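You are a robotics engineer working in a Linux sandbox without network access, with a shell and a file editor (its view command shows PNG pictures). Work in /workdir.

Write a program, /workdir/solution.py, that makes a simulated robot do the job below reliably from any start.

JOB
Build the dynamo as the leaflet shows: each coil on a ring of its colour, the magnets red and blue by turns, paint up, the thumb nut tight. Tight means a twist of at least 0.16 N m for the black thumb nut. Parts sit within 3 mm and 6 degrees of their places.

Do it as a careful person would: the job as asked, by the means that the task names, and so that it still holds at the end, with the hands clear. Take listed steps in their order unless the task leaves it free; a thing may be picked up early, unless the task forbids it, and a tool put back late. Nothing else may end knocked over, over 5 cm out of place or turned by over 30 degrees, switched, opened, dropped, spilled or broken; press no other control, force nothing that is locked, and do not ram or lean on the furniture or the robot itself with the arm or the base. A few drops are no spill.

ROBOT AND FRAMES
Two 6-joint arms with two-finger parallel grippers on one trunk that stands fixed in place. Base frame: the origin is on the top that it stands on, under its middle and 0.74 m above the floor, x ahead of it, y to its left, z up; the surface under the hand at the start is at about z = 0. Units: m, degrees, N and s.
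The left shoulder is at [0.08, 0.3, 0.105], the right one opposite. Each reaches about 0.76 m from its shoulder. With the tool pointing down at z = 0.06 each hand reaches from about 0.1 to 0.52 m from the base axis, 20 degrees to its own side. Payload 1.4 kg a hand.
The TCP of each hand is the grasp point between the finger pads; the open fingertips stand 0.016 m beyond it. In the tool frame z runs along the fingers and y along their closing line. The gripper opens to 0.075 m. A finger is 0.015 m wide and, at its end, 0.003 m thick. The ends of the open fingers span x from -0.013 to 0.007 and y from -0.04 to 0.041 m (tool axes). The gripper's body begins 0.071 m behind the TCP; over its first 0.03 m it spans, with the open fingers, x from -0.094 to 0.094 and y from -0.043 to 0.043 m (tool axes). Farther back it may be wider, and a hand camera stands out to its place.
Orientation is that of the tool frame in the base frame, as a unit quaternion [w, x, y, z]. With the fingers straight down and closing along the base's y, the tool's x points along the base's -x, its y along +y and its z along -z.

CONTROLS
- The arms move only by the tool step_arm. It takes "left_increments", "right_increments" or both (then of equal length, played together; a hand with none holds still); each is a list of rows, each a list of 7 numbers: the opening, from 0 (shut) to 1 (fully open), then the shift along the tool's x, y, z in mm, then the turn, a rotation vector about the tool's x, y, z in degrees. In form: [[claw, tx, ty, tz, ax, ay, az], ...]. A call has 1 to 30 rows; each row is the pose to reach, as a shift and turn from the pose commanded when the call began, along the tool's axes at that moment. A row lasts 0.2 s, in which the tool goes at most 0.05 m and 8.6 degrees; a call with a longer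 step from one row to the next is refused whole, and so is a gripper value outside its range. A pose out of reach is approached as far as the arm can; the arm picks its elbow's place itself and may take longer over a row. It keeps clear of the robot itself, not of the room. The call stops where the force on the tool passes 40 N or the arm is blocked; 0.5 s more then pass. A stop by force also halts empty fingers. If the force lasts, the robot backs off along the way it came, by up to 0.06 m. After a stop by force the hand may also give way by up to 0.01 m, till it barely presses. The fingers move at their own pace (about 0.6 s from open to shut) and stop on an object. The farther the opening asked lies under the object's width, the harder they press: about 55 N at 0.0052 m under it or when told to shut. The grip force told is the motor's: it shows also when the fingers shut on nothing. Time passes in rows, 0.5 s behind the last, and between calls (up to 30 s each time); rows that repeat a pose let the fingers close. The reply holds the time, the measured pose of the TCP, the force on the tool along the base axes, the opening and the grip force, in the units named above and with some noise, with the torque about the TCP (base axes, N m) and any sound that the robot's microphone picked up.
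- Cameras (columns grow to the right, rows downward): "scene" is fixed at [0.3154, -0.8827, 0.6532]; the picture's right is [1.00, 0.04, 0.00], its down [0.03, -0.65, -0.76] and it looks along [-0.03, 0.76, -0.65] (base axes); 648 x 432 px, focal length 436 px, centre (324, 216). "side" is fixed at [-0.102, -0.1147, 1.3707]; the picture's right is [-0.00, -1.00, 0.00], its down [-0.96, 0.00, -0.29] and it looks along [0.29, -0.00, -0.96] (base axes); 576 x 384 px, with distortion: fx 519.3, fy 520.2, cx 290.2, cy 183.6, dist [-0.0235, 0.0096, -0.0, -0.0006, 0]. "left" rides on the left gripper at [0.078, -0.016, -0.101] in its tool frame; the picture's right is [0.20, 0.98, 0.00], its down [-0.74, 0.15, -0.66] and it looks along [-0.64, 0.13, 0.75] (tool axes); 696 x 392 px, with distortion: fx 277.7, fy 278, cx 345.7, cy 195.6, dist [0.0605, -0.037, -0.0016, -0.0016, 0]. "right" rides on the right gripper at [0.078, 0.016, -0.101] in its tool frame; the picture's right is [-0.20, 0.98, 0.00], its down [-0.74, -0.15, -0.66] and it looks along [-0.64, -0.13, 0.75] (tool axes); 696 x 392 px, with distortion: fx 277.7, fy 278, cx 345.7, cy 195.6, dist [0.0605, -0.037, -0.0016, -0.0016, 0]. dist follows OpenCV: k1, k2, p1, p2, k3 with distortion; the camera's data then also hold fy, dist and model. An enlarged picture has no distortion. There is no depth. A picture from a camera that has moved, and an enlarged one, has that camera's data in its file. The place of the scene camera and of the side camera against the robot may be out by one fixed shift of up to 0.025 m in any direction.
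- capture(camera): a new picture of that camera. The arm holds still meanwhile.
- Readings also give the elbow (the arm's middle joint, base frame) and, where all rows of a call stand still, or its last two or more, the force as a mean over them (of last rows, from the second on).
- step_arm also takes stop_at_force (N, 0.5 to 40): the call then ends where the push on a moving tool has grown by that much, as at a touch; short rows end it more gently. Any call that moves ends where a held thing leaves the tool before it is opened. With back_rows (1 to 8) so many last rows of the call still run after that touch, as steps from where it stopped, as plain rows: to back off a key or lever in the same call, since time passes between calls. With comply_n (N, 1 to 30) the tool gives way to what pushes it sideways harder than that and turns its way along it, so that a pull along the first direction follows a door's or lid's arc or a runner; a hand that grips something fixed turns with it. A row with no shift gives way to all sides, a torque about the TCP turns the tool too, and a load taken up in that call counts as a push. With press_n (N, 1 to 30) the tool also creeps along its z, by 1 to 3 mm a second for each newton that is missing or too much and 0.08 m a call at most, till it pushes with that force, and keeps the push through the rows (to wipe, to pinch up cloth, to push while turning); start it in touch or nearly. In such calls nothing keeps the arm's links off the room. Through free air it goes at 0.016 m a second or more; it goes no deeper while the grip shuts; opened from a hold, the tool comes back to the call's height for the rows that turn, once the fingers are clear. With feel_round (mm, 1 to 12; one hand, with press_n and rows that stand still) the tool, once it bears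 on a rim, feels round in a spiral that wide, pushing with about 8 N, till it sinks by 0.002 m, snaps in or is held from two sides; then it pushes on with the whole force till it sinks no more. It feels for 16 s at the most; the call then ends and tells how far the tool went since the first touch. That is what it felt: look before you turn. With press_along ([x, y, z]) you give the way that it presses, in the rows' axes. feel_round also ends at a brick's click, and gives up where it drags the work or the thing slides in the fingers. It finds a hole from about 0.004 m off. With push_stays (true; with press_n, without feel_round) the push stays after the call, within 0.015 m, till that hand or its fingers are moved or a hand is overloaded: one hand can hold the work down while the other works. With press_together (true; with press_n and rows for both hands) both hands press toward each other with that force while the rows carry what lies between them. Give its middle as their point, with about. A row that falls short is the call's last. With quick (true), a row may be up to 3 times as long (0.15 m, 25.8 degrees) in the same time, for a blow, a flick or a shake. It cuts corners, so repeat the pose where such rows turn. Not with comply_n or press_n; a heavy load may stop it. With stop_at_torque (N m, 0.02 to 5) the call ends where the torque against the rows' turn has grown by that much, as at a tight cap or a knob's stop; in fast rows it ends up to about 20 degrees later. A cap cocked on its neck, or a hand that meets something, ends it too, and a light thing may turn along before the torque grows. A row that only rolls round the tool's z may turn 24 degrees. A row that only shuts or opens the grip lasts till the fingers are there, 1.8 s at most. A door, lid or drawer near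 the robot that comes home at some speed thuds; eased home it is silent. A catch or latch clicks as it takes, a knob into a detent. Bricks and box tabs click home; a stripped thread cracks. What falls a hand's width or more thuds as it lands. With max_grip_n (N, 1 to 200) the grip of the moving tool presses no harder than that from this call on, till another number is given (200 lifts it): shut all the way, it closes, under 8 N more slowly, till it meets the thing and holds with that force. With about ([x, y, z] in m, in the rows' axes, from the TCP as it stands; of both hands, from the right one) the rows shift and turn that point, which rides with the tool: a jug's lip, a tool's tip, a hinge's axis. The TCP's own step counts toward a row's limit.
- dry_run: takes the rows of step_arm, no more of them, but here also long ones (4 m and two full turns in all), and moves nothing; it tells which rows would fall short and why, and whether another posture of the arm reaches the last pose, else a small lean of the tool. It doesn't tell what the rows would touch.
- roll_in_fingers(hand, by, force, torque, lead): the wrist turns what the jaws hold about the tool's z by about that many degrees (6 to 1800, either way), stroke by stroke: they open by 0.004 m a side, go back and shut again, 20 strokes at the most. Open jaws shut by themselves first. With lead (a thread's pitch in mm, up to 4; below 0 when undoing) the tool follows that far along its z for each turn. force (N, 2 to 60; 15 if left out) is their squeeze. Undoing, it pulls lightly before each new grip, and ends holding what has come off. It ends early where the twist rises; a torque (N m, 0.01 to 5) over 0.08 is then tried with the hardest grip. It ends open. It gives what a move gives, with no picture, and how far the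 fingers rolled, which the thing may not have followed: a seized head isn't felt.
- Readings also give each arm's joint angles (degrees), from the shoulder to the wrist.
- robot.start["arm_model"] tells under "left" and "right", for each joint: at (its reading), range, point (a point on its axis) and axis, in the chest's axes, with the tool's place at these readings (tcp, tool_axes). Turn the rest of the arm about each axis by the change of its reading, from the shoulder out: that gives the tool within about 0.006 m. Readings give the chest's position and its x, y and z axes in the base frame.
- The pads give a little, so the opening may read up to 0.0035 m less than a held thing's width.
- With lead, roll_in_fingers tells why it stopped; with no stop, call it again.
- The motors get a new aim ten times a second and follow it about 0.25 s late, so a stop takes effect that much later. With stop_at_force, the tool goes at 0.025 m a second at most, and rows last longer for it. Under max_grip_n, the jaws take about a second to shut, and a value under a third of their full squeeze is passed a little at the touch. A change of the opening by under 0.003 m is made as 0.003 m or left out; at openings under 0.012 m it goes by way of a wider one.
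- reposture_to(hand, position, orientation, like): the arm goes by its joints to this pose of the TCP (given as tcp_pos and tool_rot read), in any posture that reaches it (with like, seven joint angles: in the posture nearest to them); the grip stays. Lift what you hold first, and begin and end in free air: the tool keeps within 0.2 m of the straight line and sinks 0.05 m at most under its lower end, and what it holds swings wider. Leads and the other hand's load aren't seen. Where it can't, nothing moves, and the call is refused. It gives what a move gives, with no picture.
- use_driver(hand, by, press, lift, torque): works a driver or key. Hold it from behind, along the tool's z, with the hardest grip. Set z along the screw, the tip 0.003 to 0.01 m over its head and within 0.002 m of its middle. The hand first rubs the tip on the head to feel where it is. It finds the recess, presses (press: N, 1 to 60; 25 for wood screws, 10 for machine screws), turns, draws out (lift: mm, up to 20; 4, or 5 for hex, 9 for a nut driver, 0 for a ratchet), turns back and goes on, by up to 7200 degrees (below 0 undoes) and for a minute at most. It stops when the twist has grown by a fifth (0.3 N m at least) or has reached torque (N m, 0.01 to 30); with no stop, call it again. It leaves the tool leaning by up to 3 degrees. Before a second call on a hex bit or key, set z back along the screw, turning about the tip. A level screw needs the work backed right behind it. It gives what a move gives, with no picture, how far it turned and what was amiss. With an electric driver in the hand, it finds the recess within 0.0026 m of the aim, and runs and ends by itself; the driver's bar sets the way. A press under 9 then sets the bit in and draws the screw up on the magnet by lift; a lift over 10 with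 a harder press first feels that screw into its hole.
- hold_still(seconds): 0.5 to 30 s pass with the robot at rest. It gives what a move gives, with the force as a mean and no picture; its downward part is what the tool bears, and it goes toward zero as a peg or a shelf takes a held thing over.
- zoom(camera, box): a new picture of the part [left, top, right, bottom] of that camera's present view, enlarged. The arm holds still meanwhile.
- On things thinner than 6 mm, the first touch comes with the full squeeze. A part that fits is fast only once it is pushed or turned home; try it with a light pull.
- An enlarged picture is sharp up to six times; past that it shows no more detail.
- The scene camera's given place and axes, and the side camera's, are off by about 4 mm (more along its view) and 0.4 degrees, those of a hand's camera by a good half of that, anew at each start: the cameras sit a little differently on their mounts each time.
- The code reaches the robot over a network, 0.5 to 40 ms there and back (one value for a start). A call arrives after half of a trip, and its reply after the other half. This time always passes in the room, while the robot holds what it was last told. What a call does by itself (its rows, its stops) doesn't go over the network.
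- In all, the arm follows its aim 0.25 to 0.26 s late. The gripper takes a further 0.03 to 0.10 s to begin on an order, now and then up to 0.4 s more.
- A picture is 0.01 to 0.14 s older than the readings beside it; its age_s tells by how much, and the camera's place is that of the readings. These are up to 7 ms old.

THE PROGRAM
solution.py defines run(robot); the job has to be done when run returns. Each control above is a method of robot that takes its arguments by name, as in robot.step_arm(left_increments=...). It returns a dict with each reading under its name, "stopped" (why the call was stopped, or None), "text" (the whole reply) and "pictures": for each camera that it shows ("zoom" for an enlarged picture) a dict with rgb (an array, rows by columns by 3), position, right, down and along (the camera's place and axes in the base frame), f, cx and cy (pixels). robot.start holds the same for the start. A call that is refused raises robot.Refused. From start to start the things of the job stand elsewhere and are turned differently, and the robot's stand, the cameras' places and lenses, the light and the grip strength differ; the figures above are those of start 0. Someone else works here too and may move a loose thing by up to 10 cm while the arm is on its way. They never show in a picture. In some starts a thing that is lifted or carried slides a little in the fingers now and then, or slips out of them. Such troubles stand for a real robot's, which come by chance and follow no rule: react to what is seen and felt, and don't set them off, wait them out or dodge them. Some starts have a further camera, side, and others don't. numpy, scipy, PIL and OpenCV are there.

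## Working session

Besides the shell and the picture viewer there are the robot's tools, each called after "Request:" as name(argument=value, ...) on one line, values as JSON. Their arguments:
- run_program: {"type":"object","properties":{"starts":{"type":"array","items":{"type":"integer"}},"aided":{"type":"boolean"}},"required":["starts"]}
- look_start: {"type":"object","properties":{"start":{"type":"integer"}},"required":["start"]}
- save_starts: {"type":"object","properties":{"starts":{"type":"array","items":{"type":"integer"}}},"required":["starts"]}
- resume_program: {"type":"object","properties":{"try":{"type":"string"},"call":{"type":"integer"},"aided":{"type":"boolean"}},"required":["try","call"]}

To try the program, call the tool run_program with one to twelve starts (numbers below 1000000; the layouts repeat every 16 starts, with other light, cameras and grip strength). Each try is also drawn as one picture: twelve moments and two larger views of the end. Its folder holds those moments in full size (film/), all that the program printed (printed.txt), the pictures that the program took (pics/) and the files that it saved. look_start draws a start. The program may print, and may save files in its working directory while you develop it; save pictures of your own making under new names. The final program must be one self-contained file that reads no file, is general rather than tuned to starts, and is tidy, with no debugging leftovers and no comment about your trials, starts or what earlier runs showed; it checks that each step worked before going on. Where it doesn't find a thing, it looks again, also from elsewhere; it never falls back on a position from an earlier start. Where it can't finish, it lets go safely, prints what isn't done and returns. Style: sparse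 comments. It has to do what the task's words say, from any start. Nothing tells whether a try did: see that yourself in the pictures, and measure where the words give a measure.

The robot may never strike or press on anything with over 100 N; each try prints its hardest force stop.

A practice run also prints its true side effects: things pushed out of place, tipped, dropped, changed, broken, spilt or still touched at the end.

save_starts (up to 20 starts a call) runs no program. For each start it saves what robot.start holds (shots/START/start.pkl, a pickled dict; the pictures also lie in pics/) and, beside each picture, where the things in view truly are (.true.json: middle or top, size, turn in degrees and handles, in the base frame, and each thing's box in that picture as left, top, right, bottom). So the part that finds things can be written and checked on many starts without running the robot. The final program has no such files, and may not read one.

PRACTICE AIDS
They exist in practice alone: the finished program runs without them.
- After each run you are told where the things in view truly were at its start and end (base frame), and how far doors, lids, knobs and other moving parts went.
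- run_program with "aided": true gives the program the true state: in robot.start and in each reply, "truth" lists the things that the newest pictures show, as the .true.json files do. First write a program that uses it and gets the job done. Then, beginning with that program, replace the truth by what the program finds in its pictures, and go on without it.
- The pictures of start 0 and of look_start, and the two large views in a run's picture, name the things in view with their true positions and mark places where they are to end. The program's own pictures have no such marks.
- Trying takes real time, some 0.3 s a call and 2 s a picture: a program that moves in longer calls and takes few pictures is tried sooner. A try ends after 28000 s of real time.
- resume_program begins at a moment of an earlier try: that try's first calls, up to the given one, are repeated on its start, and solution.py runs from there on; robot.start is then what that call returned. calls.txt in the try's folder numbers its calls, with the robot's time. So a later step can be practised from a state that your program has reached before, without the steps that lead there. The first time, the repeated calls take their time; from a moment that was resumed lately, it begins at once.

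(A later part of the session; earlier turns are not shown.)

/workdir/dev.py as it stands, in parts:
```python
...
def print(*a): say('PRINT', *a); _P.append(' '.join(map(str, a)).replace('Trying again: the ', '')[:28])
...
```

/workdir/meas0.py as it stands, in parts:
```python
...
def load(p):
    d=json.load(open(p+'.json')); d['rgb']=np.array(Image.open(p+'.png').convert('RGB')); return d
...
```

Request:
run_program(starts=[107,109,110,111,112,113,114,115,116,117,118,119], aided=false)

```text
start 107: the program ran to its end; ended at 656 s after 475 calls; force stops 0; side effects: none; picture: runs/025_start107/film.png
truly, at the start (base frame, m): yellow coil middle [0.453, 0.087, 0.009], turned 58.0 degrees; green coil middle [0.136, 0.069, 0.009], turned 89.0 degrees; white coil middle [0.323, 0.072, 0.009], turned -161.0 degrees; yellow coil middle [0.121, 0.141, 0.009], turned -166.0 degrees; green coil middle [0.346, 0.245, 0.009], turned 159.0 degrees; white coil middle [0.228, 0.14, 0.009], turned 165.0 degrees; brass shaft sleeve middle [0.519, 0.213, 0.012], turned 70.0 degrees; rotor bearing middle [0.447, -0.072, 0.005], turned -132.0 degrees; magnet rotor middle [0.406, -0.3, 0.013], turned -88.0 degrees; rotor bearing middle [0.22, 0.212, 0.005], turned -37.0 degrees; red rotor magnet middle [0.234, -0.266, 0.008], turned 113.0 degrees; blue rotor magnet middle [0.278, -0.399, 0.008], turned 5.0 degrees; red rotor magnet middle [0.27, -0.318, 0.008], turned -56.0 degrees; blue rotor magnet middle [0.185, -0.391, 0.008], turned 88.0 degrees; black thumb nut middle [0.242, -0.469, 0.008], turned -70.0 degrees; stator plate middle [0.303, -0.11, 0.037], turned -90.0 degrees
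truly, at the end (base frame, m): yellow coil middle [0.276, -0.063, 0.021], turned 27.0 degrees; green coil middle [0.357, -0.11, 0.021], turned 83.0 degrees; white coil middle [0.33, -0.062, 0.021], turned 146.0 degrees; yellow coil middle [0.33, -0.157, 0.021], turned -169.0 degrees; green coil middle [0.249, -0.11, 0.021], turned 104.0 degrees; white coil middle [0.276, -0.157, 0.021], turned 139.0 degrees; brass shaft sleeve middle [0.303, -0.11, 0.024], turned 14.0 degrees; rotor bearing middle [0.303, -0.11, 0.04], turned 156.0 degrees; magnet rotor middle [0.303, -0.11, 0.049], turned -49.0 degrees; rotor bearing middle [0.303, -0.11, 0.059], turned -110.0 degrees; red rotor magnet middle [0.357, -0.114, 0.048], turned 145.0 degrees; blue rotor magnet middle [0.307, -0.055, 0.048], turned 72.0 degrees; red rotor magnet middle [0.248, -0.106, 0.048], turned -7.0 degrees; blue rotor magnet middle [0.298, -0.165, 0.048], turned -169.0 degrees; black thumb nut middle [0.303, -0.11, 0.072], turned -109.0 degrees; stator plate middle [0.303, -0.11, 0.037], turned -90.0 degrees
The dynamo is built; the nut took a twist of 0.33 N m.

start 109: the program ran to its end; ended at 724 s after 540 calls; force stops 0; side effects: none; picture: runs/025_start109/film.png
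truly, at the start (base frame, m): yellow coil middle [0.323, 0.141, 0.009], turned -77.0 degrees; green coil middle [0.15, 0.222, 0.009], turned 138.0 degrees; white coil middle [0.372, 0.199, 0.009], turned 0.0 degrees; yellow coil middle [0.296, 0.4, 0.009], turned -47.0 degrees; green coil middle [0.437, 0.172, 0.009], turned 83.0 degrees; white coil middle [0.285, 0.254, 0.009], turned -95.0 degrees; brass shaft sleeve middle [0.265, 0.153, 0.012], turned 135.0 degrees; rotor bearing middle [0.471, 0.075, 0.005], turned 75.0 degrees; magnet rotor middle [0.406, -0.268, 0.013], turned 71.0 degrees; rotor bearing middle [0.369, 0.315, 0.005], turned 64.0 degrees; red rotor magnet middle [0.219, -0.125, 0.008], turned -82.0 degrees; blue rotor magnet middle [0.24, -0.234, 0.008], turned -48.0 degrees; red rotor magnet middle [0.165, -0.181, 0.008], turned 114.0 degrees; blue rotor magnet middle [0.187, -0.293, 0.008], turned 169.0 degrees; black thumb nut middle [0.371, -0.414, 0.008], turned -158.0 degrees; dynamo leaflet middle [0.609, 0.061, 0.133], turned -88.0 degrees
truly, at the end (base frame, m): yellow coil middle [0.276, 0.038, 0.021], turned -95.0 degrees; green coil middle [0.249, -0.01, 0.021], turned 30.0 degrees; white coil middle [0.33, 0.037, 0.021], turned -26.0 degrees; yellow coil middle [0.331, -0.057, 0.021], turned -65.0 degrees; green coil middle [0.358, -0.01, 0.021], turned 85.0 degrees; white coil middle [0.276, -0.058, 0.021], turned -141.0 degrees; brass shaft sleeve middle [0.303, -0.01, 0.024], turned 117.0 degrees; rotor bearing middle [0.303, -0.01, 0.04], turned 82.0 degrees; magnet rotor middle [0.302, -0.01, 0.049], turned 169.0 degrees; rotor bearing middle [0.303, -0.01, 0.059], turned -11.0 degrees; red rotor magnet middle [0.347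, 0.021, 0.048], turned -75.0 degrees; blue rotor magnet middle [0.271, 0.035, 0.048], turned 9.0 degrees; red rotor magnet middle [0.257, -0.041, 0.048], turned 140.0 degrees; blue rotor magnet middle [0.333, -0.055, 0.048], turned -152.0 degrees; black thumb nut middle [0.303, -0.01, 0.072], turned 154.0 degrees; stator plate middle [0.303, -0.01, 0.037], turned -90.0 degrees
Trying again: the bearing has tilted in the fingers.
The dynamo is built; the nut took a twist of 0.52 N m.

start 110: the program ran to its end; ended at 699 s after 518 calls; force stops 0; side effects: none; picture: runs/025_start110/film.png
truly, at the start (base frame, m): yellow coil middle [0.363, 0.17, 0.009], turned 83.0 degrees; green coil middle [0.234, 0.146, 0.009], turned -101.0 degrees; white coil middle [0.444, 0.137, 0.009], turned 117.0 degrees; yellow coil middle [0.313, 0.381, 0.009], turned -36.0 degrees; green coil middle [0.461, 0.252, 0.009], turned -172.0 degrees; white coil middle [0.235, 0.216, 0.009], turned -119.0 degrees; brass shaft sleeve middle [0.145, 0.018, 0.012], turned -37.0 degrees; rotor bearing middle [0.549, 0.372, 0.005], turned 173.0 degrees; magnet rotor middle [0.417, -0.19, 0.013], turned -93.0 degrees; rotor bearing middle [0.217, 0.373, 0.005], turned 176.0 degrees; red rotor magnet middle [0.25, -0.141, 0.008], turned -140.0 degrees; blue rotor magnet middle [0.047, -0.158, 0.008], turned 120.0 degrees; red rotor magnet middle [0.154, -0.197, 0.008], turned 175.0 degrees; blue rotor magnet middle [0.335, -0.403, 0.008], turned -112.0 degrees; black thumb nut middle [0.345, -0.349, 0.008], turned 161.0 degrees; stator plate middle [0.303, -0.01, 0.037], turned -90.0 degrees
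truly, at the end (base frame, m): yellow coil middle [0.276, 0.038, 0.021], turned 55.0 degrees; green coil middle [0.358, -0.01, 0.021], turned -76.0 degrees; white coil middle [0.331, 0.037, 0.021], turned -155.0 degrees; yellow coil middle [0.33, -0.057, 0.021], turned -48.0 degrees; green coil middle [0.248, -0.01, 0.021], turned 137.0 degrees; white coil middle [0.276, -0.057, 0.021], turned -153.0 degrees; brass shaft sleeve middle [0.302, -0.01, 0.024], turned -61.0 degrees; rotor bearing middle [0.303, -0.01, 0.059], turned -137.0 degrees; magnet rotor middle [0.303, -0.01, 0.049], turned -58.0 degrees; rotor bearing middle [0.303, -0.01, 0.04], turned 86.0 degrees; red rotor magnet middle [0.356, -0.023, 0.048], turned -143.0 degrees; blue rotor magnet middle [0.315, 0.043, 0.048], turned 146.0 degrees; red rotor magnet middle [0.249, 0.002, 0.048], turned -175.0 degrees; blue rotor magnet middle [0.29, -0.064, 0.048], turned -43.0 degrees; black thumb nut middle [0.303, -0.01, 0.072], turned 99.0 degrees; stator plate middle [0.303, -0.01, 0.037], turned -90.0 degrees
Trying again: the red magnet is not where it was.
The dynamo is built; the nut took a twist of 0.42 N m.

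start 111: the program ran to its end; ended at 787 s after 663 calls; force stops 0; side effects: none; picture: runs/025_start111/film.png
truly, at the start (base frame, m): yellow coil middle [0.357, 0.224, 0.009], turned -84.0 degrees; green coil middle [0.289, 0.151, 0.009], turned -177.0 degrees; white coil middle [0.469, 0.08, 0.009], turned 4.0 degrees; yellow coil middle [0.109, 0.157, 0.009], turned -179.0 degrees; green coil middle [0.447, 0.285, 0.009], turned -37.0 degrees; white coil middle [0.169, 0.202, 0.009], turned -144.0 degrees; brass shaft sleeve middle [0.475, -0.039, 0.012], turned -178.0 degrees; rotor bearing middle [0.4, 0.151, 0.005], turned 10.0 degrees; magnet rotor middle [0.41, -0.226, 0.013], turned -88.0 degrees; rotor bearing middle [0.28, 0.211, 0.005], turned 147.0 degrees; red rotor magnet middle [0.232, -0.147, 0.008], turned -121.0 degrees; blue rotor magnet middle [0.27, -0.212, 0.008], turned -3.0 degrees; red rotor magnet middle [0.181, -0.213, 0.008], turned 155.0 degrees; blue rotor magnet middle [0.159, -0.296, 0.008], turned -136.0 degrees; black thumb nut middle [0.232, -0.48, 0.008], turned -45.0 degrees; stator plate middle [0.303, -0.01, 0.037], turned -90.0 degrees
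truly, at the end (base frame, m): yellow coil middle [0.276, 0.037, 0.021], turned -122.0 degrees; green coil middle [0.358, -0.009, 0.021], turned 179.0 degrees; white coil middle [0.331, 0.037, 0.021], turned -3.0 degrees; yellow coil middle [0.331, -0.057, 0.021], turned -117.0 degrees; green coil middle [0.249, -0.01, 0.021], turned -95.0 degrees; white coil middle [0.276, -0.057, 0.021], turned 169.0 degrees; brass shaft sleeve middle [0.303, -0.01, 0.024], turned -60.0 degrees; rotor bearing middle [0.303, -0.01, 0.04], turned -18.0 degrees; magnet rotor middle [0.303, -0.01, 0.049], turned -49.0 degrees; rotor bearing middle [0.303, -0.01, 0.059], turned 119.0 degrees; red rotor magnet middle [0.357, -0.014, 0.048], turned -120.0 degrees; blue rotor magnet middle [0.307, 0.045, 0.048], turned 78.0 degrees; red rotor magnet middle [0.248, -0.006, 0.048], turned 177.0 degrees; blue rotor magnet middle [0.298, -0.065, 0.048], turned -73.0 degrees; black thumb nut middle [0.303, -0.01, 0.072], turned -61.0 degrees; stator plate middle [0.303, -0.01, 0.037], turned -90.0 degrees
Trying again: the green coil is not where it was.
Trying again: the yellow coil slipped out of the fingers.
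Trying again: the blue magnet slipped out of the fingers.
The dynamo is built; the nut took a twist of 0.30 N m.

start 112: the program ran to its end; ended at 622 s after 449 calls; force stops 0; side effects: none; picture: runs/025_start112/film.png
truly, at the start (base frame, m): yellow coil middle [0.455, 0.011, 0.009], turned -109.0 degrees; green coil middle [0.138, 0.037, 0.009], turned -83.0 degrees; white coil middle [0.326, 0.027, 0.009], turned -138.0 degrees; yellow coil middle [0.25, 0.015, 0.009], turned -117.0 degrees; green coil middle [0.329, 0.281, 0.009], turned 31.0 degrees; white coil middle [0.318, 0.163, 0.009], turned -109.0 degrees; brass shaft sleeve middle [0.438, 0.072, 0.012], turned 59.0 degrees; rotor bearing middle [0.45, -0.062, 0.005], turned 171.0 degrees; magnet rotor middle [0.407, -0.324, 0.013], turned -93.0 degrees; rotor bearing middle [0.384, 0.144, 0.005], turned 4.0 degrees; red rotor magnet middle [0.289, -0.238, 0.008], turned -66.0 degrees; blue rotor magnet middle [0.265, -0.305, 0.008], turned -143.0 degrees; red rotor magnet middle [0.178, -0.18, 0.008], turned 11.0 degrees; blue rotor magnet middle [0.278, -0.402, 0.008], turned 86.0 degrees; black thumb nut middle [0.311, -0.54, 0.008], turned -101.0 degrees; stator plate middle [0.303, -0.11, 0.037], turned -90.0 degrees
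truly, at the end (base frame, m): yellow coil middle [0.33, -0.157, 0.021], turned -30.0 degrees; green coil middle [0.357, -0.11, 0.021], turned -128.0 degrees; white coil middle [0.33, -0.063, 0.021], turned -108.0 degrees; yellow coil middle [0.276, -0.062, 0.021], turned -128.0 degrees; green coil middle [0.249, -0.11, 0.021], turned -40.0 degrees; white coil middle [0.276, -0.157, 0.021], turned -147.0 degrees; brass shaft sleeve middle [0.303, -0.11, 0.024], turned 31.0 degrees; rotor bearing middle [0.303, -0.11, 0.04], turned 127.0 degrees; magnet rotor middle [0.302, -0.109, 0.049], turned -50.0 degrees; rotor bearing middle [0.303, -0.11, 0.059], turned -40.0 degrees; red rotor magnet middle [0.357, -0.115, 0.048], turned -50.0 degrees; blue rotor magnet middle [0.307, -0.054, 0.048], turned -97.0 degrees; red rotor magnet middle [0.247, -0.104, 0.048], turned 12.0 degrees; blue rotor magnet middle [0.298, -0.164, 0.048], turned 161.0 degrees; black thumb nut middle [0.303, -0.11, 0.072], turned -139.0 degrees; stator plate middle [0.303, -0.11, 0.037], turned -90.0 degrees
The dynamo is built; the nut took a twist of 0.42 N m.

start 113: the program ran to its end; ended at 679 s after 565 calls; force stops 0; side effects: none; picture: runs/025_start113/film.png
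truly, at the start (base frame, m): yellow coil middle [0.415, 0.022, 0.009], turned 95.0 degrees; green coil middle [0.076, -0.08, 0.009], turned -87.0 degrees; white coil middle [0.286, -0.057, 0.009], turned 102.0 degrees; yellow coil middle [0.307, 0.146, 0.009], turned 68.0 degrees; green coil middle [0.379, 0.158, 0.009], turned 134.0 degrees; white coil middle [0.157, -0.062, 0.009], turned 100.0 degrees; brass shaft sleeve middle [0.21, 0.005, 0.012], turned 74.0 degrees; rotor bearing middle [0.503, 0.092, 0.005], turned 106.0 degrees; magnet rotor middle [0.402, -0.419, 0.013], turned 22.0 degrees; rotor bearing middle [0.478, 0.022, 0.005], turned 3.0 degrees; red rotor magnet middle [0.179, -0.283, 0.008], turned -132.0 degrees; blue rotor magnet middle [0.152, -0.367, 0.008], turned -174.0 degrees; red rotor magnet middle [0.205, -0.432, 0.008], turned -122.0 degrees; blue rotor magnet middle [0.246, -0.517, 0.008], turned 40.0 degrees; black thumb nut middle [0.269, -0.449, 0.008], turned -79.0 degrees; stator plate middle [0.303, -0.21, 0.037], turned -90.0 degrees
truly, at the end (base frame, m): yellow coil middle [0.276, -0.163, 0.021], turned 14.0 degrees; green coil middle [0.358, -0.21, 0.021], turned -66.0 degrees; white coil middle [0.33, -0.162, 0.021], turned 132.0 degrees; yellow coil middle [0.331, -0.257, 0.021], turned 16.0 degrees; green coil middle [0.249, -0.21, 0.021], turned 121.0 degrees; white coil middle [0.276, -0.257, 0.021], turned 44.0 degrees; brass shaft sleeve middle [0.303, -0.21, 0.024], turned 33.0 degrees; rotor bearing middle [0.303, -0.21, 0.059], turned 28.0 degrees; magnet rotor middle [0.303, -0.21, 0.049], turned 60.0 degrees; rotor bearing middle [0.303, -0.21, 0.04], turned 3.0 degrees; red rotor magnet middle [0.356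, -0.196, 0.048], turned -83.0 degrees; blue rotor magnet middle [0.288, -0.158, 0.048], turned -45.0 degrees; red rotor magnet middle [0.251, -0.224, 0.048], turned -68.0 degrees; blue rotor magnet middle [0.317, -0.263, 0.048], turned 96.0 degrees; black thumb nut middle [0.303, -0.21, 0.072], turned -142.0 degrees; stator plate middle [0.303, -0.21, 0.037], turned -90.0 degrees
Trying again: the green coil slipped out of the fingers.
Trying again: there is no way to take the bearing.
Trying again: the red magnet slipped out of the fingers.
The dynamo is built; the nut took a twist of 0.43 N m.

start 114: the program ran to its end; ended at 698 s after 676 calls; force stops 0; side effects: none; picture: runs/025_start114/film.png
truly, at the start (base frame, m): yellow coil middle [0.306, 0.261, 0.009], turned -94.0 degrees; green coil middle [0.128, 0.127, 0.009], turned -74.0 degrees; white coil middle [0.344, 0.176, 0.009], turned -111.0 degrees; yellow coil middle [0.33, 0.395, 0.009], turned 99.0 degrees; green coil middle [0.208, 0.392, 0.009], turned -68.0 degrees; white coil middle [0.199, 0.251, 0.009], turned 13.0 degrees; brass shaft sleeve middle [0.285, 0.199, 0.012], turned 160.0 degrees; rotor bearing middle [0.418, 0.202, 0.005], turned 69.0 degrees; magnet rotor middle [0.357, -0.144, 0.013], turned -172.0 degrees; rotor bearing middle [0.428, 0.325, 0.005], turned -172.0 degrees; red rotor magnet middle [0.077, 0.018, 0.008], turned -24.0 degrees; blue rotor magnet middle [0.039, -0.154, 0.008], turned 140.0 degrees; red rotor magnet middle [0.141, -0.165, 0.008], turned 174.0 degrees; blue rotor magnet middle [0.224, -0.232, 0.008], turned -154.0 degrees; black thumb nut middle [0.364, -0.319, 0.008], turned 155.0 degrees; dynamo leaflet middle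 [0.566, 0.132, 0.133], turned -90.0 degrees
truly, at the end (base frame, m): yellow coil middle [0.226, 0.088, 0.021], turned -136.0 degrees; green coil middle [0.307, 0.04, 0.021], turned -52.0 degrees; white coil middle [0.281, 0.087, 0.021], turned -131.0 degrees; yellow coil middle [0.28, -0.007, 0.021], turned 85.0 degrees; green coil middle [0.199, 0.04, 0.021], turned -162.0 degrees; white coil middle [0.226, -0.007, 0.021], turned -48.0 degrees; brass shaft sleeve middle [0.253, 0.041, 0.024], turned 131.0 degrees; rotor bearing middle [0.253, 0.04, 0.04], turned 92.0 degrees; magnet rotor middle [0.253, 0.04, 0.049], turned -137.0 degrees; rotor bearing middle [0.253, 0.04, 0.059], turned 65.0 degrees; red rotor magnet middle [0.308, 0.038, 0.048], turned -43.0 degrees; blue rotor magnet middle [0.25, -0.015, 0.048], turned 120.0 degrees; red rotor magnet middle [0.198, 0.042, 0.048], turned -173.0 degrees; blue rotor magnet middle [0.255, 0.095, 0.048], turned -92.0 degrees; black thumb nut middle [0.253, 0.04, 0.072], turned 99.0 degrees; stator plate middle [0.253, 0.04, 0.037], turned -90.0 degrees
The dynamo is built; the nut took a twist of 0.33 N m.

start 115: the program ran to its end; ended at 672 s after 536 calls; force stops 0; side effects: none; picture: runs/025_start115/film.png
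truly, at the start (base frame, m): yellow coil middle [0.433, 0.118, 0.009], turned -109.0 degrees; green coil middle [0.256, 0.087, 0.009], turned -14.0 degrees; white coil middle [0.466, 0.017, 0.009], turned -63.0 degrees; yellow coil middle [0.117, 0.141, 0.009], turned 3.0 degrees; green coil middle [0.33, 0.063, 0.009], turned -94.0 degrees; white coil middle [0.171, -0.03, 0.009], turned -149.0 degrees; brass shaft sleeve middle [0.402, 0.206, 0.012], turned 147.0 degrees; rotor bearing middle [0.464, 0.18, 0.005], turned -40.0 degrees; magnet rotor middle [0.393, -0.375, 0.013], turned 176.0 degrees; rotor bearing middle [0.322, 0.141, 0.005], turned 51.0 degrees; red rotor magnet middle [0.162, -0.106, 0.008], turned -74.0 degrees; blue rotor magnet middle [0.263, -0.276, 0.008], turned -80.0 degrees; red rotor magnet middle [0.061, -0.153, 0.008], turned 38.0 degrees; blue rotor magnet middle [0.192, -0.423, 0.008], turned -165.0 degrees; black thumb nut middle [0.441, -0.5, 0.008], turned -18.0 degrees; stator plate middle [0.303, -0.11, 0.037], turned -90.0 degrees
truly, at the end (base frame, m): yellow coil middle [0.276, -0.062, 0.021], turned -130.0 degrees; green coil middle [0.249, -0.11, 0.021], turned -33.0 degrees; white coil middle [0.276, -0.158, 0.021], turned -92.0 degrees; yellow coil middle [0.33, -0.157, 0.021], turned -9.0 degrees; green coil middle [0.358, -0.109, 0.021], turned -55.0 degrees; white coil middle [0.33, -0.062, 0.021], turned -134.0 degrees; brass shaft sleeve middle [0.303, -0.11, 0.024], turned 102.0 degrees; rotor bearing middle [0.303, -0.11, 0.059], turned -126.0 degrees; magnet rotor middle [0.303, -0.11, 0.049], turned -133.0 degrees; rotor bearing middle [0.303, -0.11, 0.04], turned 4.0 degrees; red rotor magnet middle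 [0.357, -0.108, 0.048], turned -100.0 degrees; blue rotor magnet middle [0.301, -0.056, 0.048], turned 9.0 degrees; red rotor magnet middle [0.248, -0.112, 0.048], turned 6.0 degrees; blue rotor magnet middle [0.305, -0.164, 0.048], turned -63.0 degrees; black thumb nut middle [0.303, -0.11, 0.072], turned -67.0 degrees; stator plate middle [0.303, -0.11, 0.037], turned -90.0 degrees
Trying again: the blue magnet slipped out of the fingers.
The dynamo is built; the nut took a twist of 0.30 N m.

start 116: the program ran to its end; ended at 660 s after 492 calls; force stops 0; side effects: none; picture: runs/025_start116/film.png
truly, at the start (base frame, m): yellow coil middle [0.319, 0.317, 0.009], turned -89.0 degrees; green coil middle [0.174, 0.134, 0.009], turned -94.0 degrees; white coil middle [0.448, 0.179, 0.009], turned 55.0 degrees; yellow coil middle [0.222, 0.365, 0.009], turned 63.0 degrees; green coil middle [0.403, 0.378, 0.009], turned -98.0 degrees; white coil middle [0.24, 0.268, 0.009], turned 51.0 degrees; brass shaft sleeve middle [0.142, 0.397, 0.012], turned -95.0 degrees; rotor bearing middle [0.58, 0.365, 0.005], turned 88.0 degrees; magnet rotor middle [0.392, -0.103, 0.013], turned -97.0 degrees; rotor bearing middle [0.444, 0.035, 0.005], turned -175.0 degrees; red rotor magnet middle [0.134, 0.008, 0.008], turned -71.0 degrees; blue rotor magnet middle [0.275, -0.159, 0.008], turned -19.0 degrees; red rotor magnet middle [0.194, -0.091, 0.008], turned -16.0 degrees; blue rotor magnet middle [0.238, -0.258, 0.008], turned 150.0 degrees; black thumb nut middle [0.31, -0.351, 0.008], turned 8.0 degrees; stator plate middle [0.303, 0.09, 0.037], turned -90.0 degrees
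truly, at the end (base frame, m): yellow coil middle [0.276, 0.137, 0.021], turned -126.0 degrees; green coil middle [0.357, 0.09, 0.021], turned -77.0 degrees; white coil middle [0.33, 0.138, 0.021], turned 62.0 degrees; yellow coil middle [0.331, 0.043, 0.021], turned 39.0 degrees; green coil middle [0.249, 0.09, 0.021], turned -152.0 degrees; white coil middle [0.276, 0.043, 0.021], turned 13.0 degrees; rotor bearing middle [0.303, 0.09, 0.059], turned 8.0 degrees; magnet rotor middle [0.303, 0.09, 0.049], turned -70.0 degrees; rotor bearing middle [0.303, 0.09, 0.04], turned -84.0 degrees; red rotor magnet middle [0.353, 0.068, 0.048], turned -35.0 degrees; blue rotor magnet middle [0.326, 0.14, 0.048], turned 40.0 degrees; red rotor magnet middle [0.253, 0.114, 0.048], turned 11.0 degrees; blue rotor magnet middle [0.279, 0.041, 0.048], turned -155.0 degrees; black thumb nut middle [0.303, 0.09, 0.072], turned -7.0 degrees; stator plate middle [0.303, 0.09, 0.037], turned -90.0 degrees; stripped gear middle [0.158, -0.62, 0.013], turned -90.0 degrees
The dynamo is built; the nut took a twist of 0.32 N m.

start 117: the program ran to its end; ended at 740 s after 859 calls; force stops 0; side effects: none; picture: runs/025_start117/film.png
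truly, at the start (base frame, m): yellow coil middle [0.369, 0.324, 0.009], turned -140.0 degrees; green coil middle [0.122, 0.148, 0.009], turned -160.0 degrees; white coil middle [0.405, 0.258, 0.009], turned -104.0 degrees; yellow coil middle [0.192, 0.44, 0.009], turned 118.0 degrees; green coil middle [0.342, 0.392, 0.009], turned 162.0 degrees; white coil middle [0.179, 0.326, 0.009], turned -134.0 degrees; brass shaft sleeve middle [0.526, 0.369, 0.012], turned -125.0 degrees; rotor bearing middle [0.455, 0.168, 0.005], turned 63.0 degrees; magnet rotor middle [0.378, -0.149, 0.013], turned -91.0 degrees; rotor bearing middle [0.395, 0.476, 0.005], turned 73.0 degrees; red rotor magnet middle [0.205, -0.025, 0.008], turned -79.0 degrees; blue rotor magnet middle [0.188, -0.134, 0.008], turned -56.0 degrees; red rotor magnet middle [0.101, -0.026, 0.008], turned -41.0 degrees; blue rotor magnet middle [0.117, -0.222, 0.008], turned 117.0 degrees; black thumb nut middle [0.256, -0.26, 0.008], turned -91.0 degrees; stator plate middle [0.303, 0.09, 0.037], turned -90.0 degrees
truly, at the end (base frame, m): yellow coil middle [0.276, 0.138, 0.021], turned -93.0 degrees; green coil middle [0.358, 0.09, 0.021], turned 173.0 degrees; white coil middle [0.331, 0.137, 0.021], turned -109.0 degrees; yellow coil middle [0.331, 0.043, 0.021], turned 27.0 degrees; green coil middle [0.249, 0.09, 0.021], turned 94.0 degrees; brass shaft sleeve middle [0.303, 0.09, 0.024], turned 124.0 degrees; rotor bearing middle [0.303, 0.09, 0.04], turned 78.0 degrees; magnet rotor middle [0.303, 0.091, 0.049], turned -59.0 degrees; rotor bearing middle [0.303, 0.09, 0.059], turned 0.0 degrees; red rotor magnet middle [0.357, 0.078, 0.048], turned -52.0 degrees; blue rotor magnet middle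 [0.317, 0.144, 0.048], turned 4.0 degrees; red rotor magnet middle [0.251, 0.104, 0.048], turned -7.0 degrees; blue rotor magnet middle [0.291, 0.037, 0.048], turned 156.0 degrees; black thumb nut middle [0.303, 0.09, 0.072], turned -134.0 degrees; stator plate middle [0.303, 0.09, 0.037], turned -90.0 degrees; stripped gear middle [0.158, -0.62, 0.013], turned -90.0 degrees
Trying again: the green coil is not where it was.
Trying again: the bearing slipped out of the fingers.
The dynamo is built; the nut took a twist of 0.32 N m.

start 118: the program ran to its end; ended at 820 s after 540 calls; force stops 0; side effects: none; picture: runs/025_start118/film.png
truly, at the start (base frame, m): yellow coil middle [0.362, 0.138, 0.009], turned -156.0 degrees; green coil middle [0.3, 0.117, 0.009], turned -69.0 degrees; white coil middle [0.432, 0.192, 0.009], turned -55.0 degrees; yellow coil middle [0.35, 0.296, 0.009], turned -28.0 degrees; green coil middle [0.332, 0.22, 0.009], turned 175.0 degrees; white coil middle [0.21, 0.163, 0.009], turned 65.0 degrees; brass shaft sleeve middle [0.465, 0.0, 0.012], turned 116.0 degrees; rotor bearing middle [0.497, 0.332, 0.005], turned 99.0 degrees; magnet rotor middle [0.418, -0.241, 0.013], turned -91.0 degrees; rotor bearing middle [0.283, 0.342, 0.005], turned 26.0 degrees; red rotor magnet middle [0.121, -0.041, 0.008], turned -83.0 degrees; blue rotor magnet middle [0.279, -0.152, 0.008], turned -60.0 degrees; red rotor magnet middle [0.213, -0.206, 0.008], turned 44.0 degrees; blue rotor magnet middle [0.259, -0.358, 0.008], turned 123.0 degrees; black thumb nut middle [0.333, -0.359, 0.008], turned 107.0 degrees; stator plate middle [0.303, -0.01, 0.037], turned -90.0 degrees
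truly, at the end (base frame, m): yellow coil middle [0.276, 0.037, 0.021], turned 179.0 degrees; green coil middle [0.358, -0.011, 0.021], turned -77.0 degrees; white coil middle [0.276, -0.057, 0.021], turned -99.0 degrees; yellow coil middle [0.331, -0.057, 0.021], turned -82.0 degrees; green coil middle [0.248, -0.01, 0.021], turned 133.0 degrees; white coil middle [0.33, 0.037, 0.021], turned 57.0 degrees; brass shaft sleeve middle [0.303, -0.01, 0.024], turned -150.0 degrees; rotor bearing middle [0.303, -0.01, 0.059], turned 41.0 degrees; magnet rotor middle [0.302, -0.01, 0.049], turned -49.0 degrees; rotor bearing middle [0.303, -0.01, 0.04], turned -38.0 degrees; red rotor magnet middle [0.357, -0.014, 0.048], turned -115.0 degrees; blue rotor magnet middle [0.306, 0.044, 0.048], turned 11.0 degrees; red rotor magnet middle [0.247, -0.006, 0.048], turned 70.0 degrees; blue rotor magnet middle [0.298, -0.065, 0.048], turned -161.0 degrees; black thumb nut middle [0.303, -0.01, 0.072], turned -22.0 degrees; stator plate middle [0.303, -0.01, 0.037], turned -90.0 degrees
Trying again: the white coil is not where it was.
Trying again: the fingers missed the white coil.
The dynamo is built; the nut took a twist of 0.38 N m.

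start 119: the program ran to its end; ended at 645 s after 541 calls; force stops 0; side effects: none; picture: runs/025_start119/film.png
truly, at the start (base frame, m): yellow coil middle [0.206, 0.108, 0.009], turned -78.0 degrees; green coil middle [0.147, 0.115, 0.009], turned -177.0 degrees; white coil middle [0.358, 0.076, 0.009], turned -93.0 degrees; yellow coil middle [0.242, 0.248, 0.009], turned -100.0 degrees; green coil middle [0.203, 0.344, 0.009], turned 82.0 degrees; white coil middle [0.36, 0.195, 0.009], turned -66.0 degrees; brass shaft sleeve middle [0.421, 0.009, 0.012], turned -79.0 degrees; rotor bearing middle [0.41, -0.07, 0.005], turned 77.0 degrees; magnet rotor middle [0.331, -0.282, 0.013], turned 1.0 degrees; rotor bearing middle [0.273, 0.123, 0.005], turned -62.0 degrees; red rotor magnet middle [0.065, -0.155, 0.008], turned 12.0 degrees; blue rotor magnet middle [0.181, -0.318, 0.008], turned 68.0 degrees; red rotor magnet middle [0.139, -0.192, 0.008], turned 32.0 degrees; blue rotor magnet middle [0.206, -0.391, 0.008], turned -107.0 degrees; black thumb nut middle [0.296, -0.408, 0.008], turned 65.0 degrees; stator plate middle [0.253, -0.06, 0.037], turned -90.0 degrees
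truly, at the end (base frame, m): yellow coil middle [0.226, -0.012, 0.021], turned -77.0 degrees; green coil middle [0.307, -0.06, 0.021], turned -171.0 degrees; white coil middle [0.28, -0.012, 0.021], turned -174.0 degrees; yellow coil middle [0.281, -0.107, 0.021], turned -76.0 degrees; white coil middle [0.226, -0.107, 0.021], turned -113.0 degrees; brass shaft sleeve middle [0.253, -0.059, 0.024], turned 40.0 degrees; rotor bearing middle [0.253, -0.06, 0.04], turned 74.0 degrees; magnet rotor middle [0.253, -0.06, 0.049], turned 47.0 degrees; rotor bearing middle [0.253, -0.06, 0.059], turned -85.0 degrees; red rotor magnet middle [0.198, -0.063, 0.048], turned -11.0 degrees; blue rotor magnet middle [0.25, -0.005, 0.048], turned 172.0 degrees; red rotor magnet middle [0.307, -0.057, 0.048], turned 55.0 degrees; blue rotor magnet middle [0.255, -0.115, 0.048], turned -3.0 degrees; black thumb nut middle [0.253, -0.06, 0.072], turned 19.0 degrees; stator plate middle [0.253, -0.06, 0.037], turned -90.0 degrees; dynamo leaflet middle [0.562, -0.026, 0.133], turned -89.0 degrees
The dynamo is built; the nut took a twist of 0.32 N m.
```

```bash
cd /workdir; ls runs/025_start116 runs/025_start116/film; ls runs/025_start116/pics | wc -l; ls runs/025_start116/pics | head -20; ls runs/025_start116/pics | tail -5
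```

```text
runs/025_start116:
calls.txt
film
film.png
pics
printed.txt
solution.py

runs/025_start116/film:
00_0s.png
01_25s.png
02_83s.png
03_109s.png
04_136s.png
05_173s.png
06_219s.png
07_277s.png
08_346s.png
09_429s.png
10_531s.png
11_660s.png
338
000_left.json
000_left.png
000_right.json
000_right.png
000_scene.json
000_scene.png
000_side.json
000_side.png
003_zoom.json
003_zoom.png
004_right.json
004_right.png
007_right.json
007_right.png
009_right.json
009_right.png
011_right.json
011_right.png
014_zoom.json
014_zoom.png
524_zoom.png
533_zoom.json
533_zoom.png
534_zoom.json
534_zoom.png
```

View /workdir/runs/025_start116/film.png

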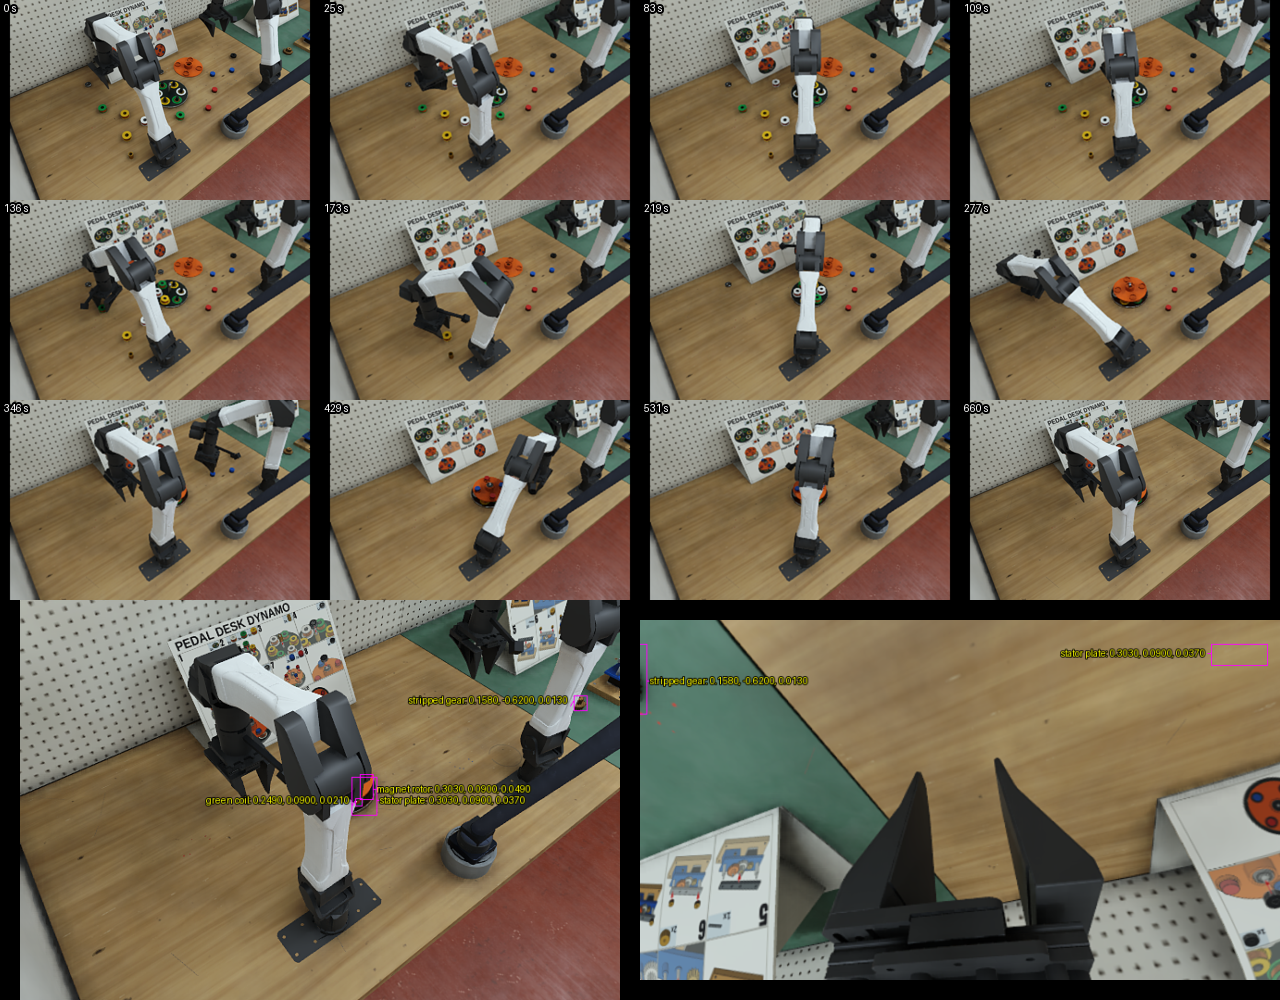

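```bash
cd /workdir && cat > chk.py <<'E'
import sys, glob, json, cv2, numpy as np, os
run=sys.argv[1]
A,B=[],[]
for d in sorted(glob.glob(f'runs/{run}_start*'), key=lambda d:int(d.split('start')[1])):
    fs=sorted(glob.glob(d+'/pics/*_zoom.png'), key=lambda f:int(os.path.basename(f).split('_')[0]))
    st=[]
    for f in fs:
        im=cv2.imread(f); s=cv2.resize(im,(174,98)).astype(float)+8
        a=np.log(s[...,2]/s[...,1]); b=np.log(s[...,1]/s[...,0])
        j=json.load(open(f[:-3]+'json'))
        st.append(((a>.6)&(b>.45)).mean()), 
        st[-1]=(st[-1],((a<-.5)&(b>0)).mean(),j.get('f') or j.get('camera',{}).get('f'))
    st=np.array(st,float)
    pre=[i for i in range(len(fs)) if st[i,0]<.03 and st[i,1]>.012 and st[i,2]<800]
    first_rot=next(i for i in range(len(fs)) if st[i,0]>.2 and i>len(fs)//3)
    i=[k for k in pre if k<first_rot][-1]
    for L,f in ((A,fs[i]),(B,fs[-2])):
        im=cv2.imread(f); im=cv2.resize(im,(640,360),interpolation=cv2.INTER_AREA)[:,90:550].copy()
        cv2.putText(im,d.split('start')[1]+' '+os.path.basename(f)[:3],(4,20),0,.7,(255,0,255),2); L.append(im)
for L,n in ((A,'a'),(B,'b')):
    while len(L)%4: L.append(np.zeros_like(L[0]))
    cv2.imwrite(f'v/chk_{run}{n}.png',np.vstack([np.hstack(L[k:k+4]) for k in range(0,len(L),4)]))
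E
head -c 600 runs/025_start116/pics/534_zoom.json; python3 chk.py 025
```

```text
{"position": [0.2378, 0.1294, 0.2224], "right": [0.4313, 0.9022, 0.0042], "down": [0.7027, -0.3389, 0.6257], "along": [0.5659, -0.2668, -0.7801], "f": 1269.4, "cx": 362.0, "cy": 466.3, "age_s": 0.022}
```

View /workdir/v/chk_025a.png

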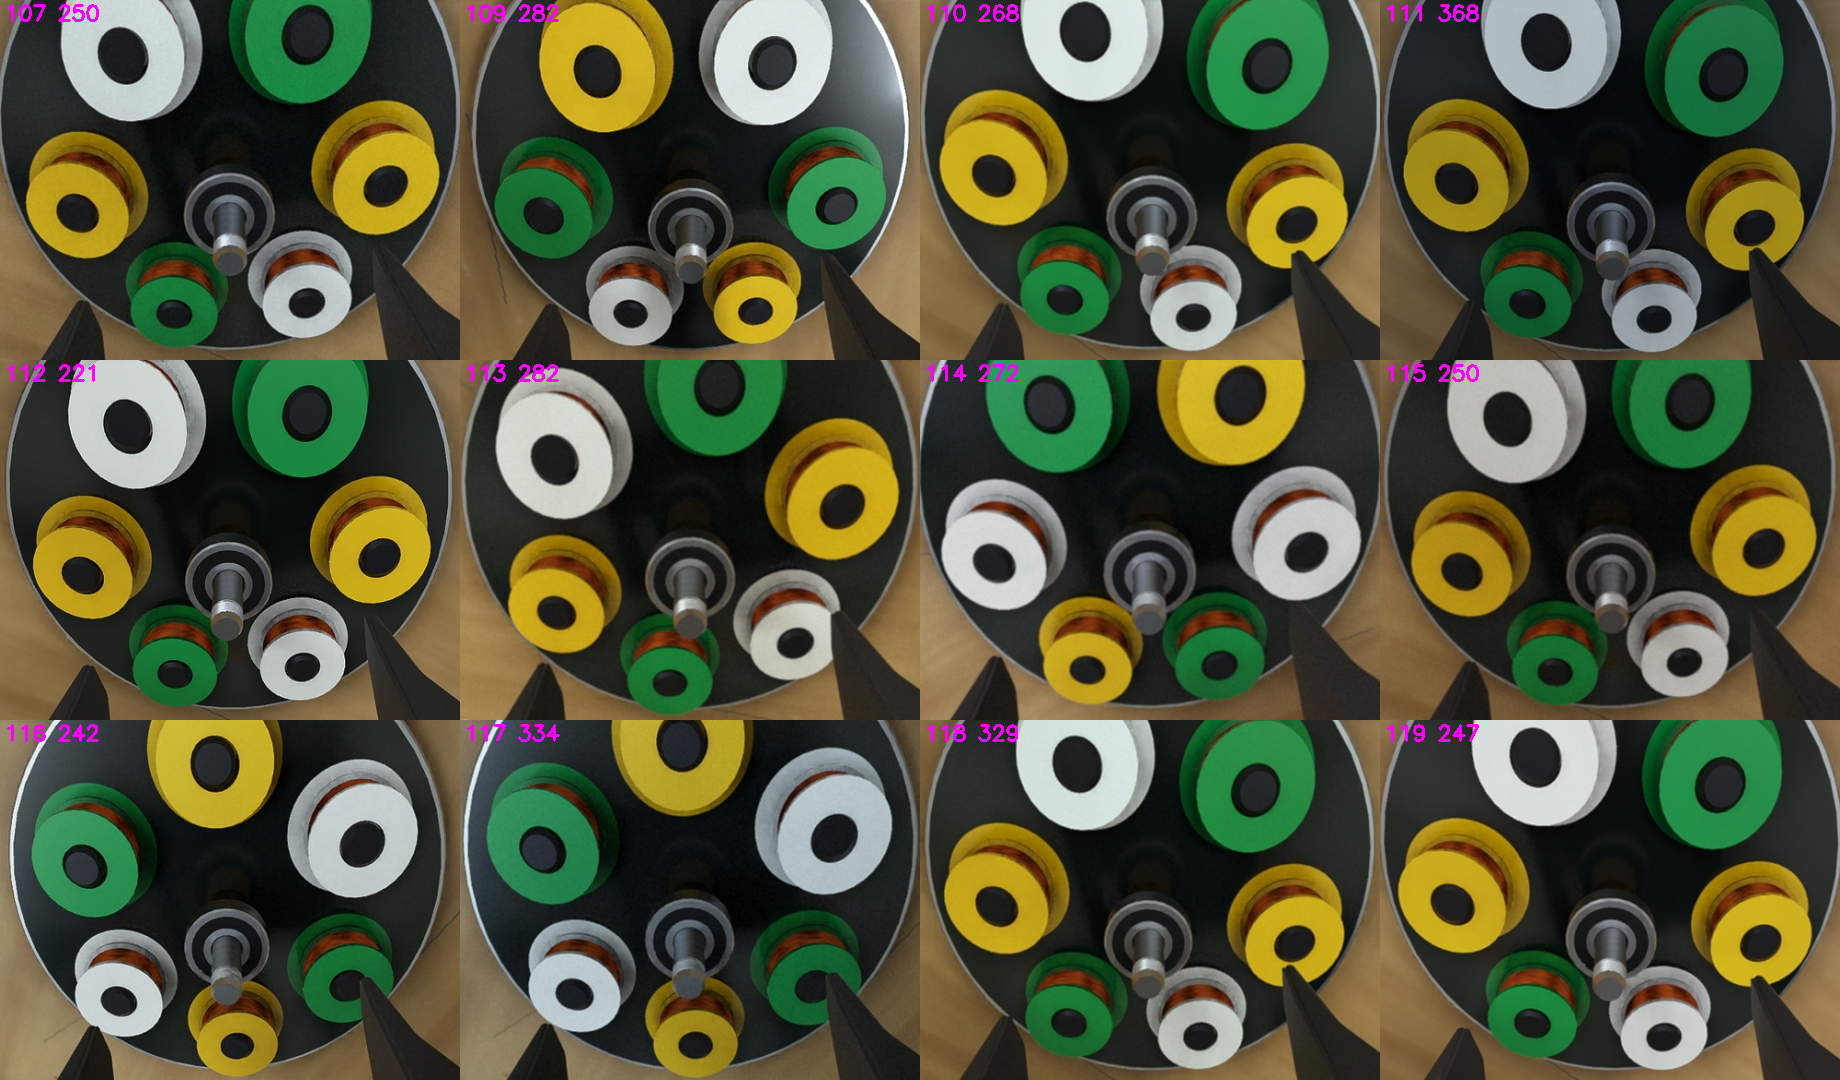

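View /workdir/v/chk_025b.png

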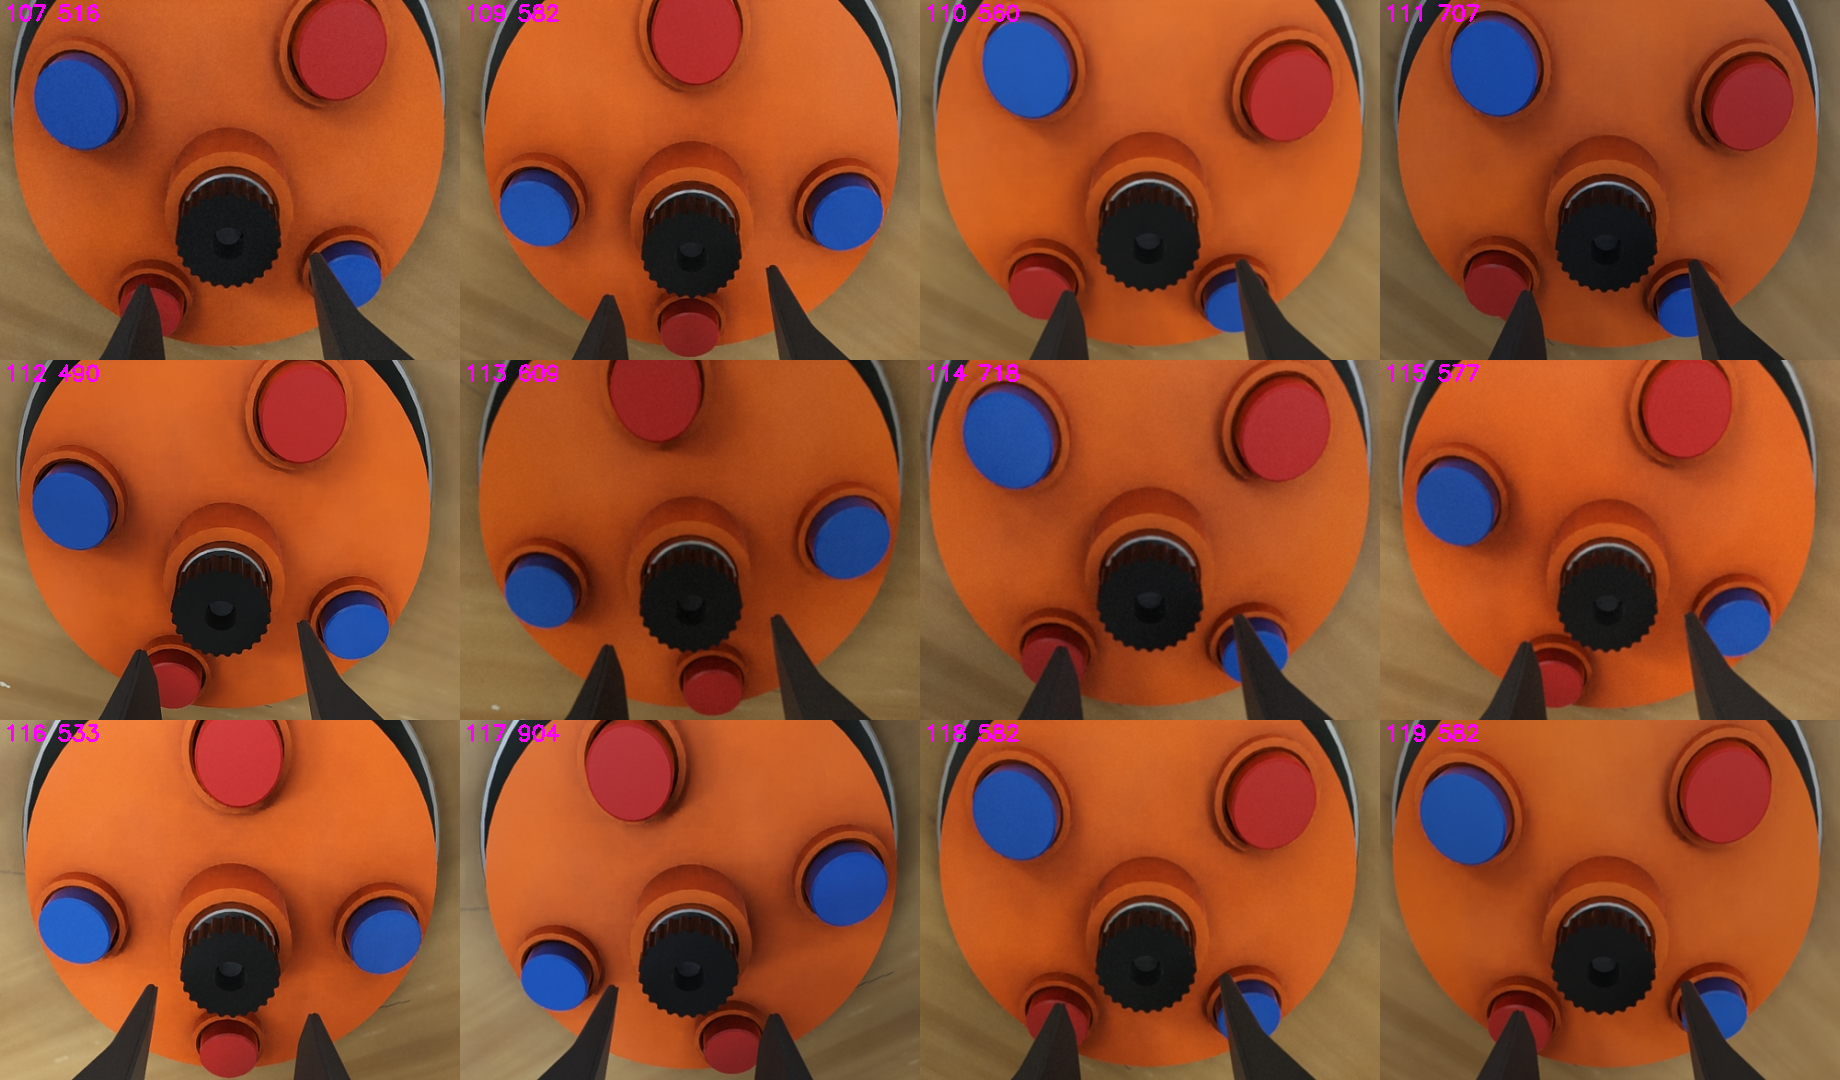

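```bash
cd /workdir; cat > wides.py <<'E'
import sys, glob, json, cv2, numpy as np, os
T=[]
for d in sys.argv[2:]:
    d='runs/'+d.replace(':','_start')
    fs=sorted(glob.glob(d+'/pics/*_left.png')+glob.glob(d+'/pics/*_right.png'), key=lambda f:int(os.path.basename(f).split('_')[0]))
    ns=[int(os.path.basename(f).split('_')[0]) for f in fs]
    print(d,[n for n in ns if n>45])
    last=-99
    for f,n in zip(fs,ns):
        if n>45:
            if n-last>14:
                im=cv2.imread(f); im=cv2.resize(im,(620,349),interpolation=cv2.INTER_AREA)
                cv2.putText(im,d.split('start')[1]+' '+str(n),(4,20),0,.7,(255,0,255),2); T.append(im)
            last=n
while len(T)%3: T.append(np.zeros_like(T[0]))
cv2.imwrite(sys.argv[1],np.vstack([np.hstack(T[k:k+3]) for k in range(0,len(T),3)]))
E
python3 wides.py v/a.png 025:111 025:113 025:115 025:117 025:118
```

```text
runs/025_start111 [46, 50, 54, 57, 61, 65, 71, 76, 87, 91, 95, 278, 280, 283, 564]
runs/025_start113 [147, 382]
runs/025_start115 [48, 413]
runs/025_start117 [65, 68, 71, 74, 370]
runs/025_start118 [47, 50, 52, 55, 60, 62, 65, 68, 71, 75, 78, 80, 84, 87, 89, 92, 95, 99, 102, 105, 111, 116, 118, 123, 126, 129, 168]
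```

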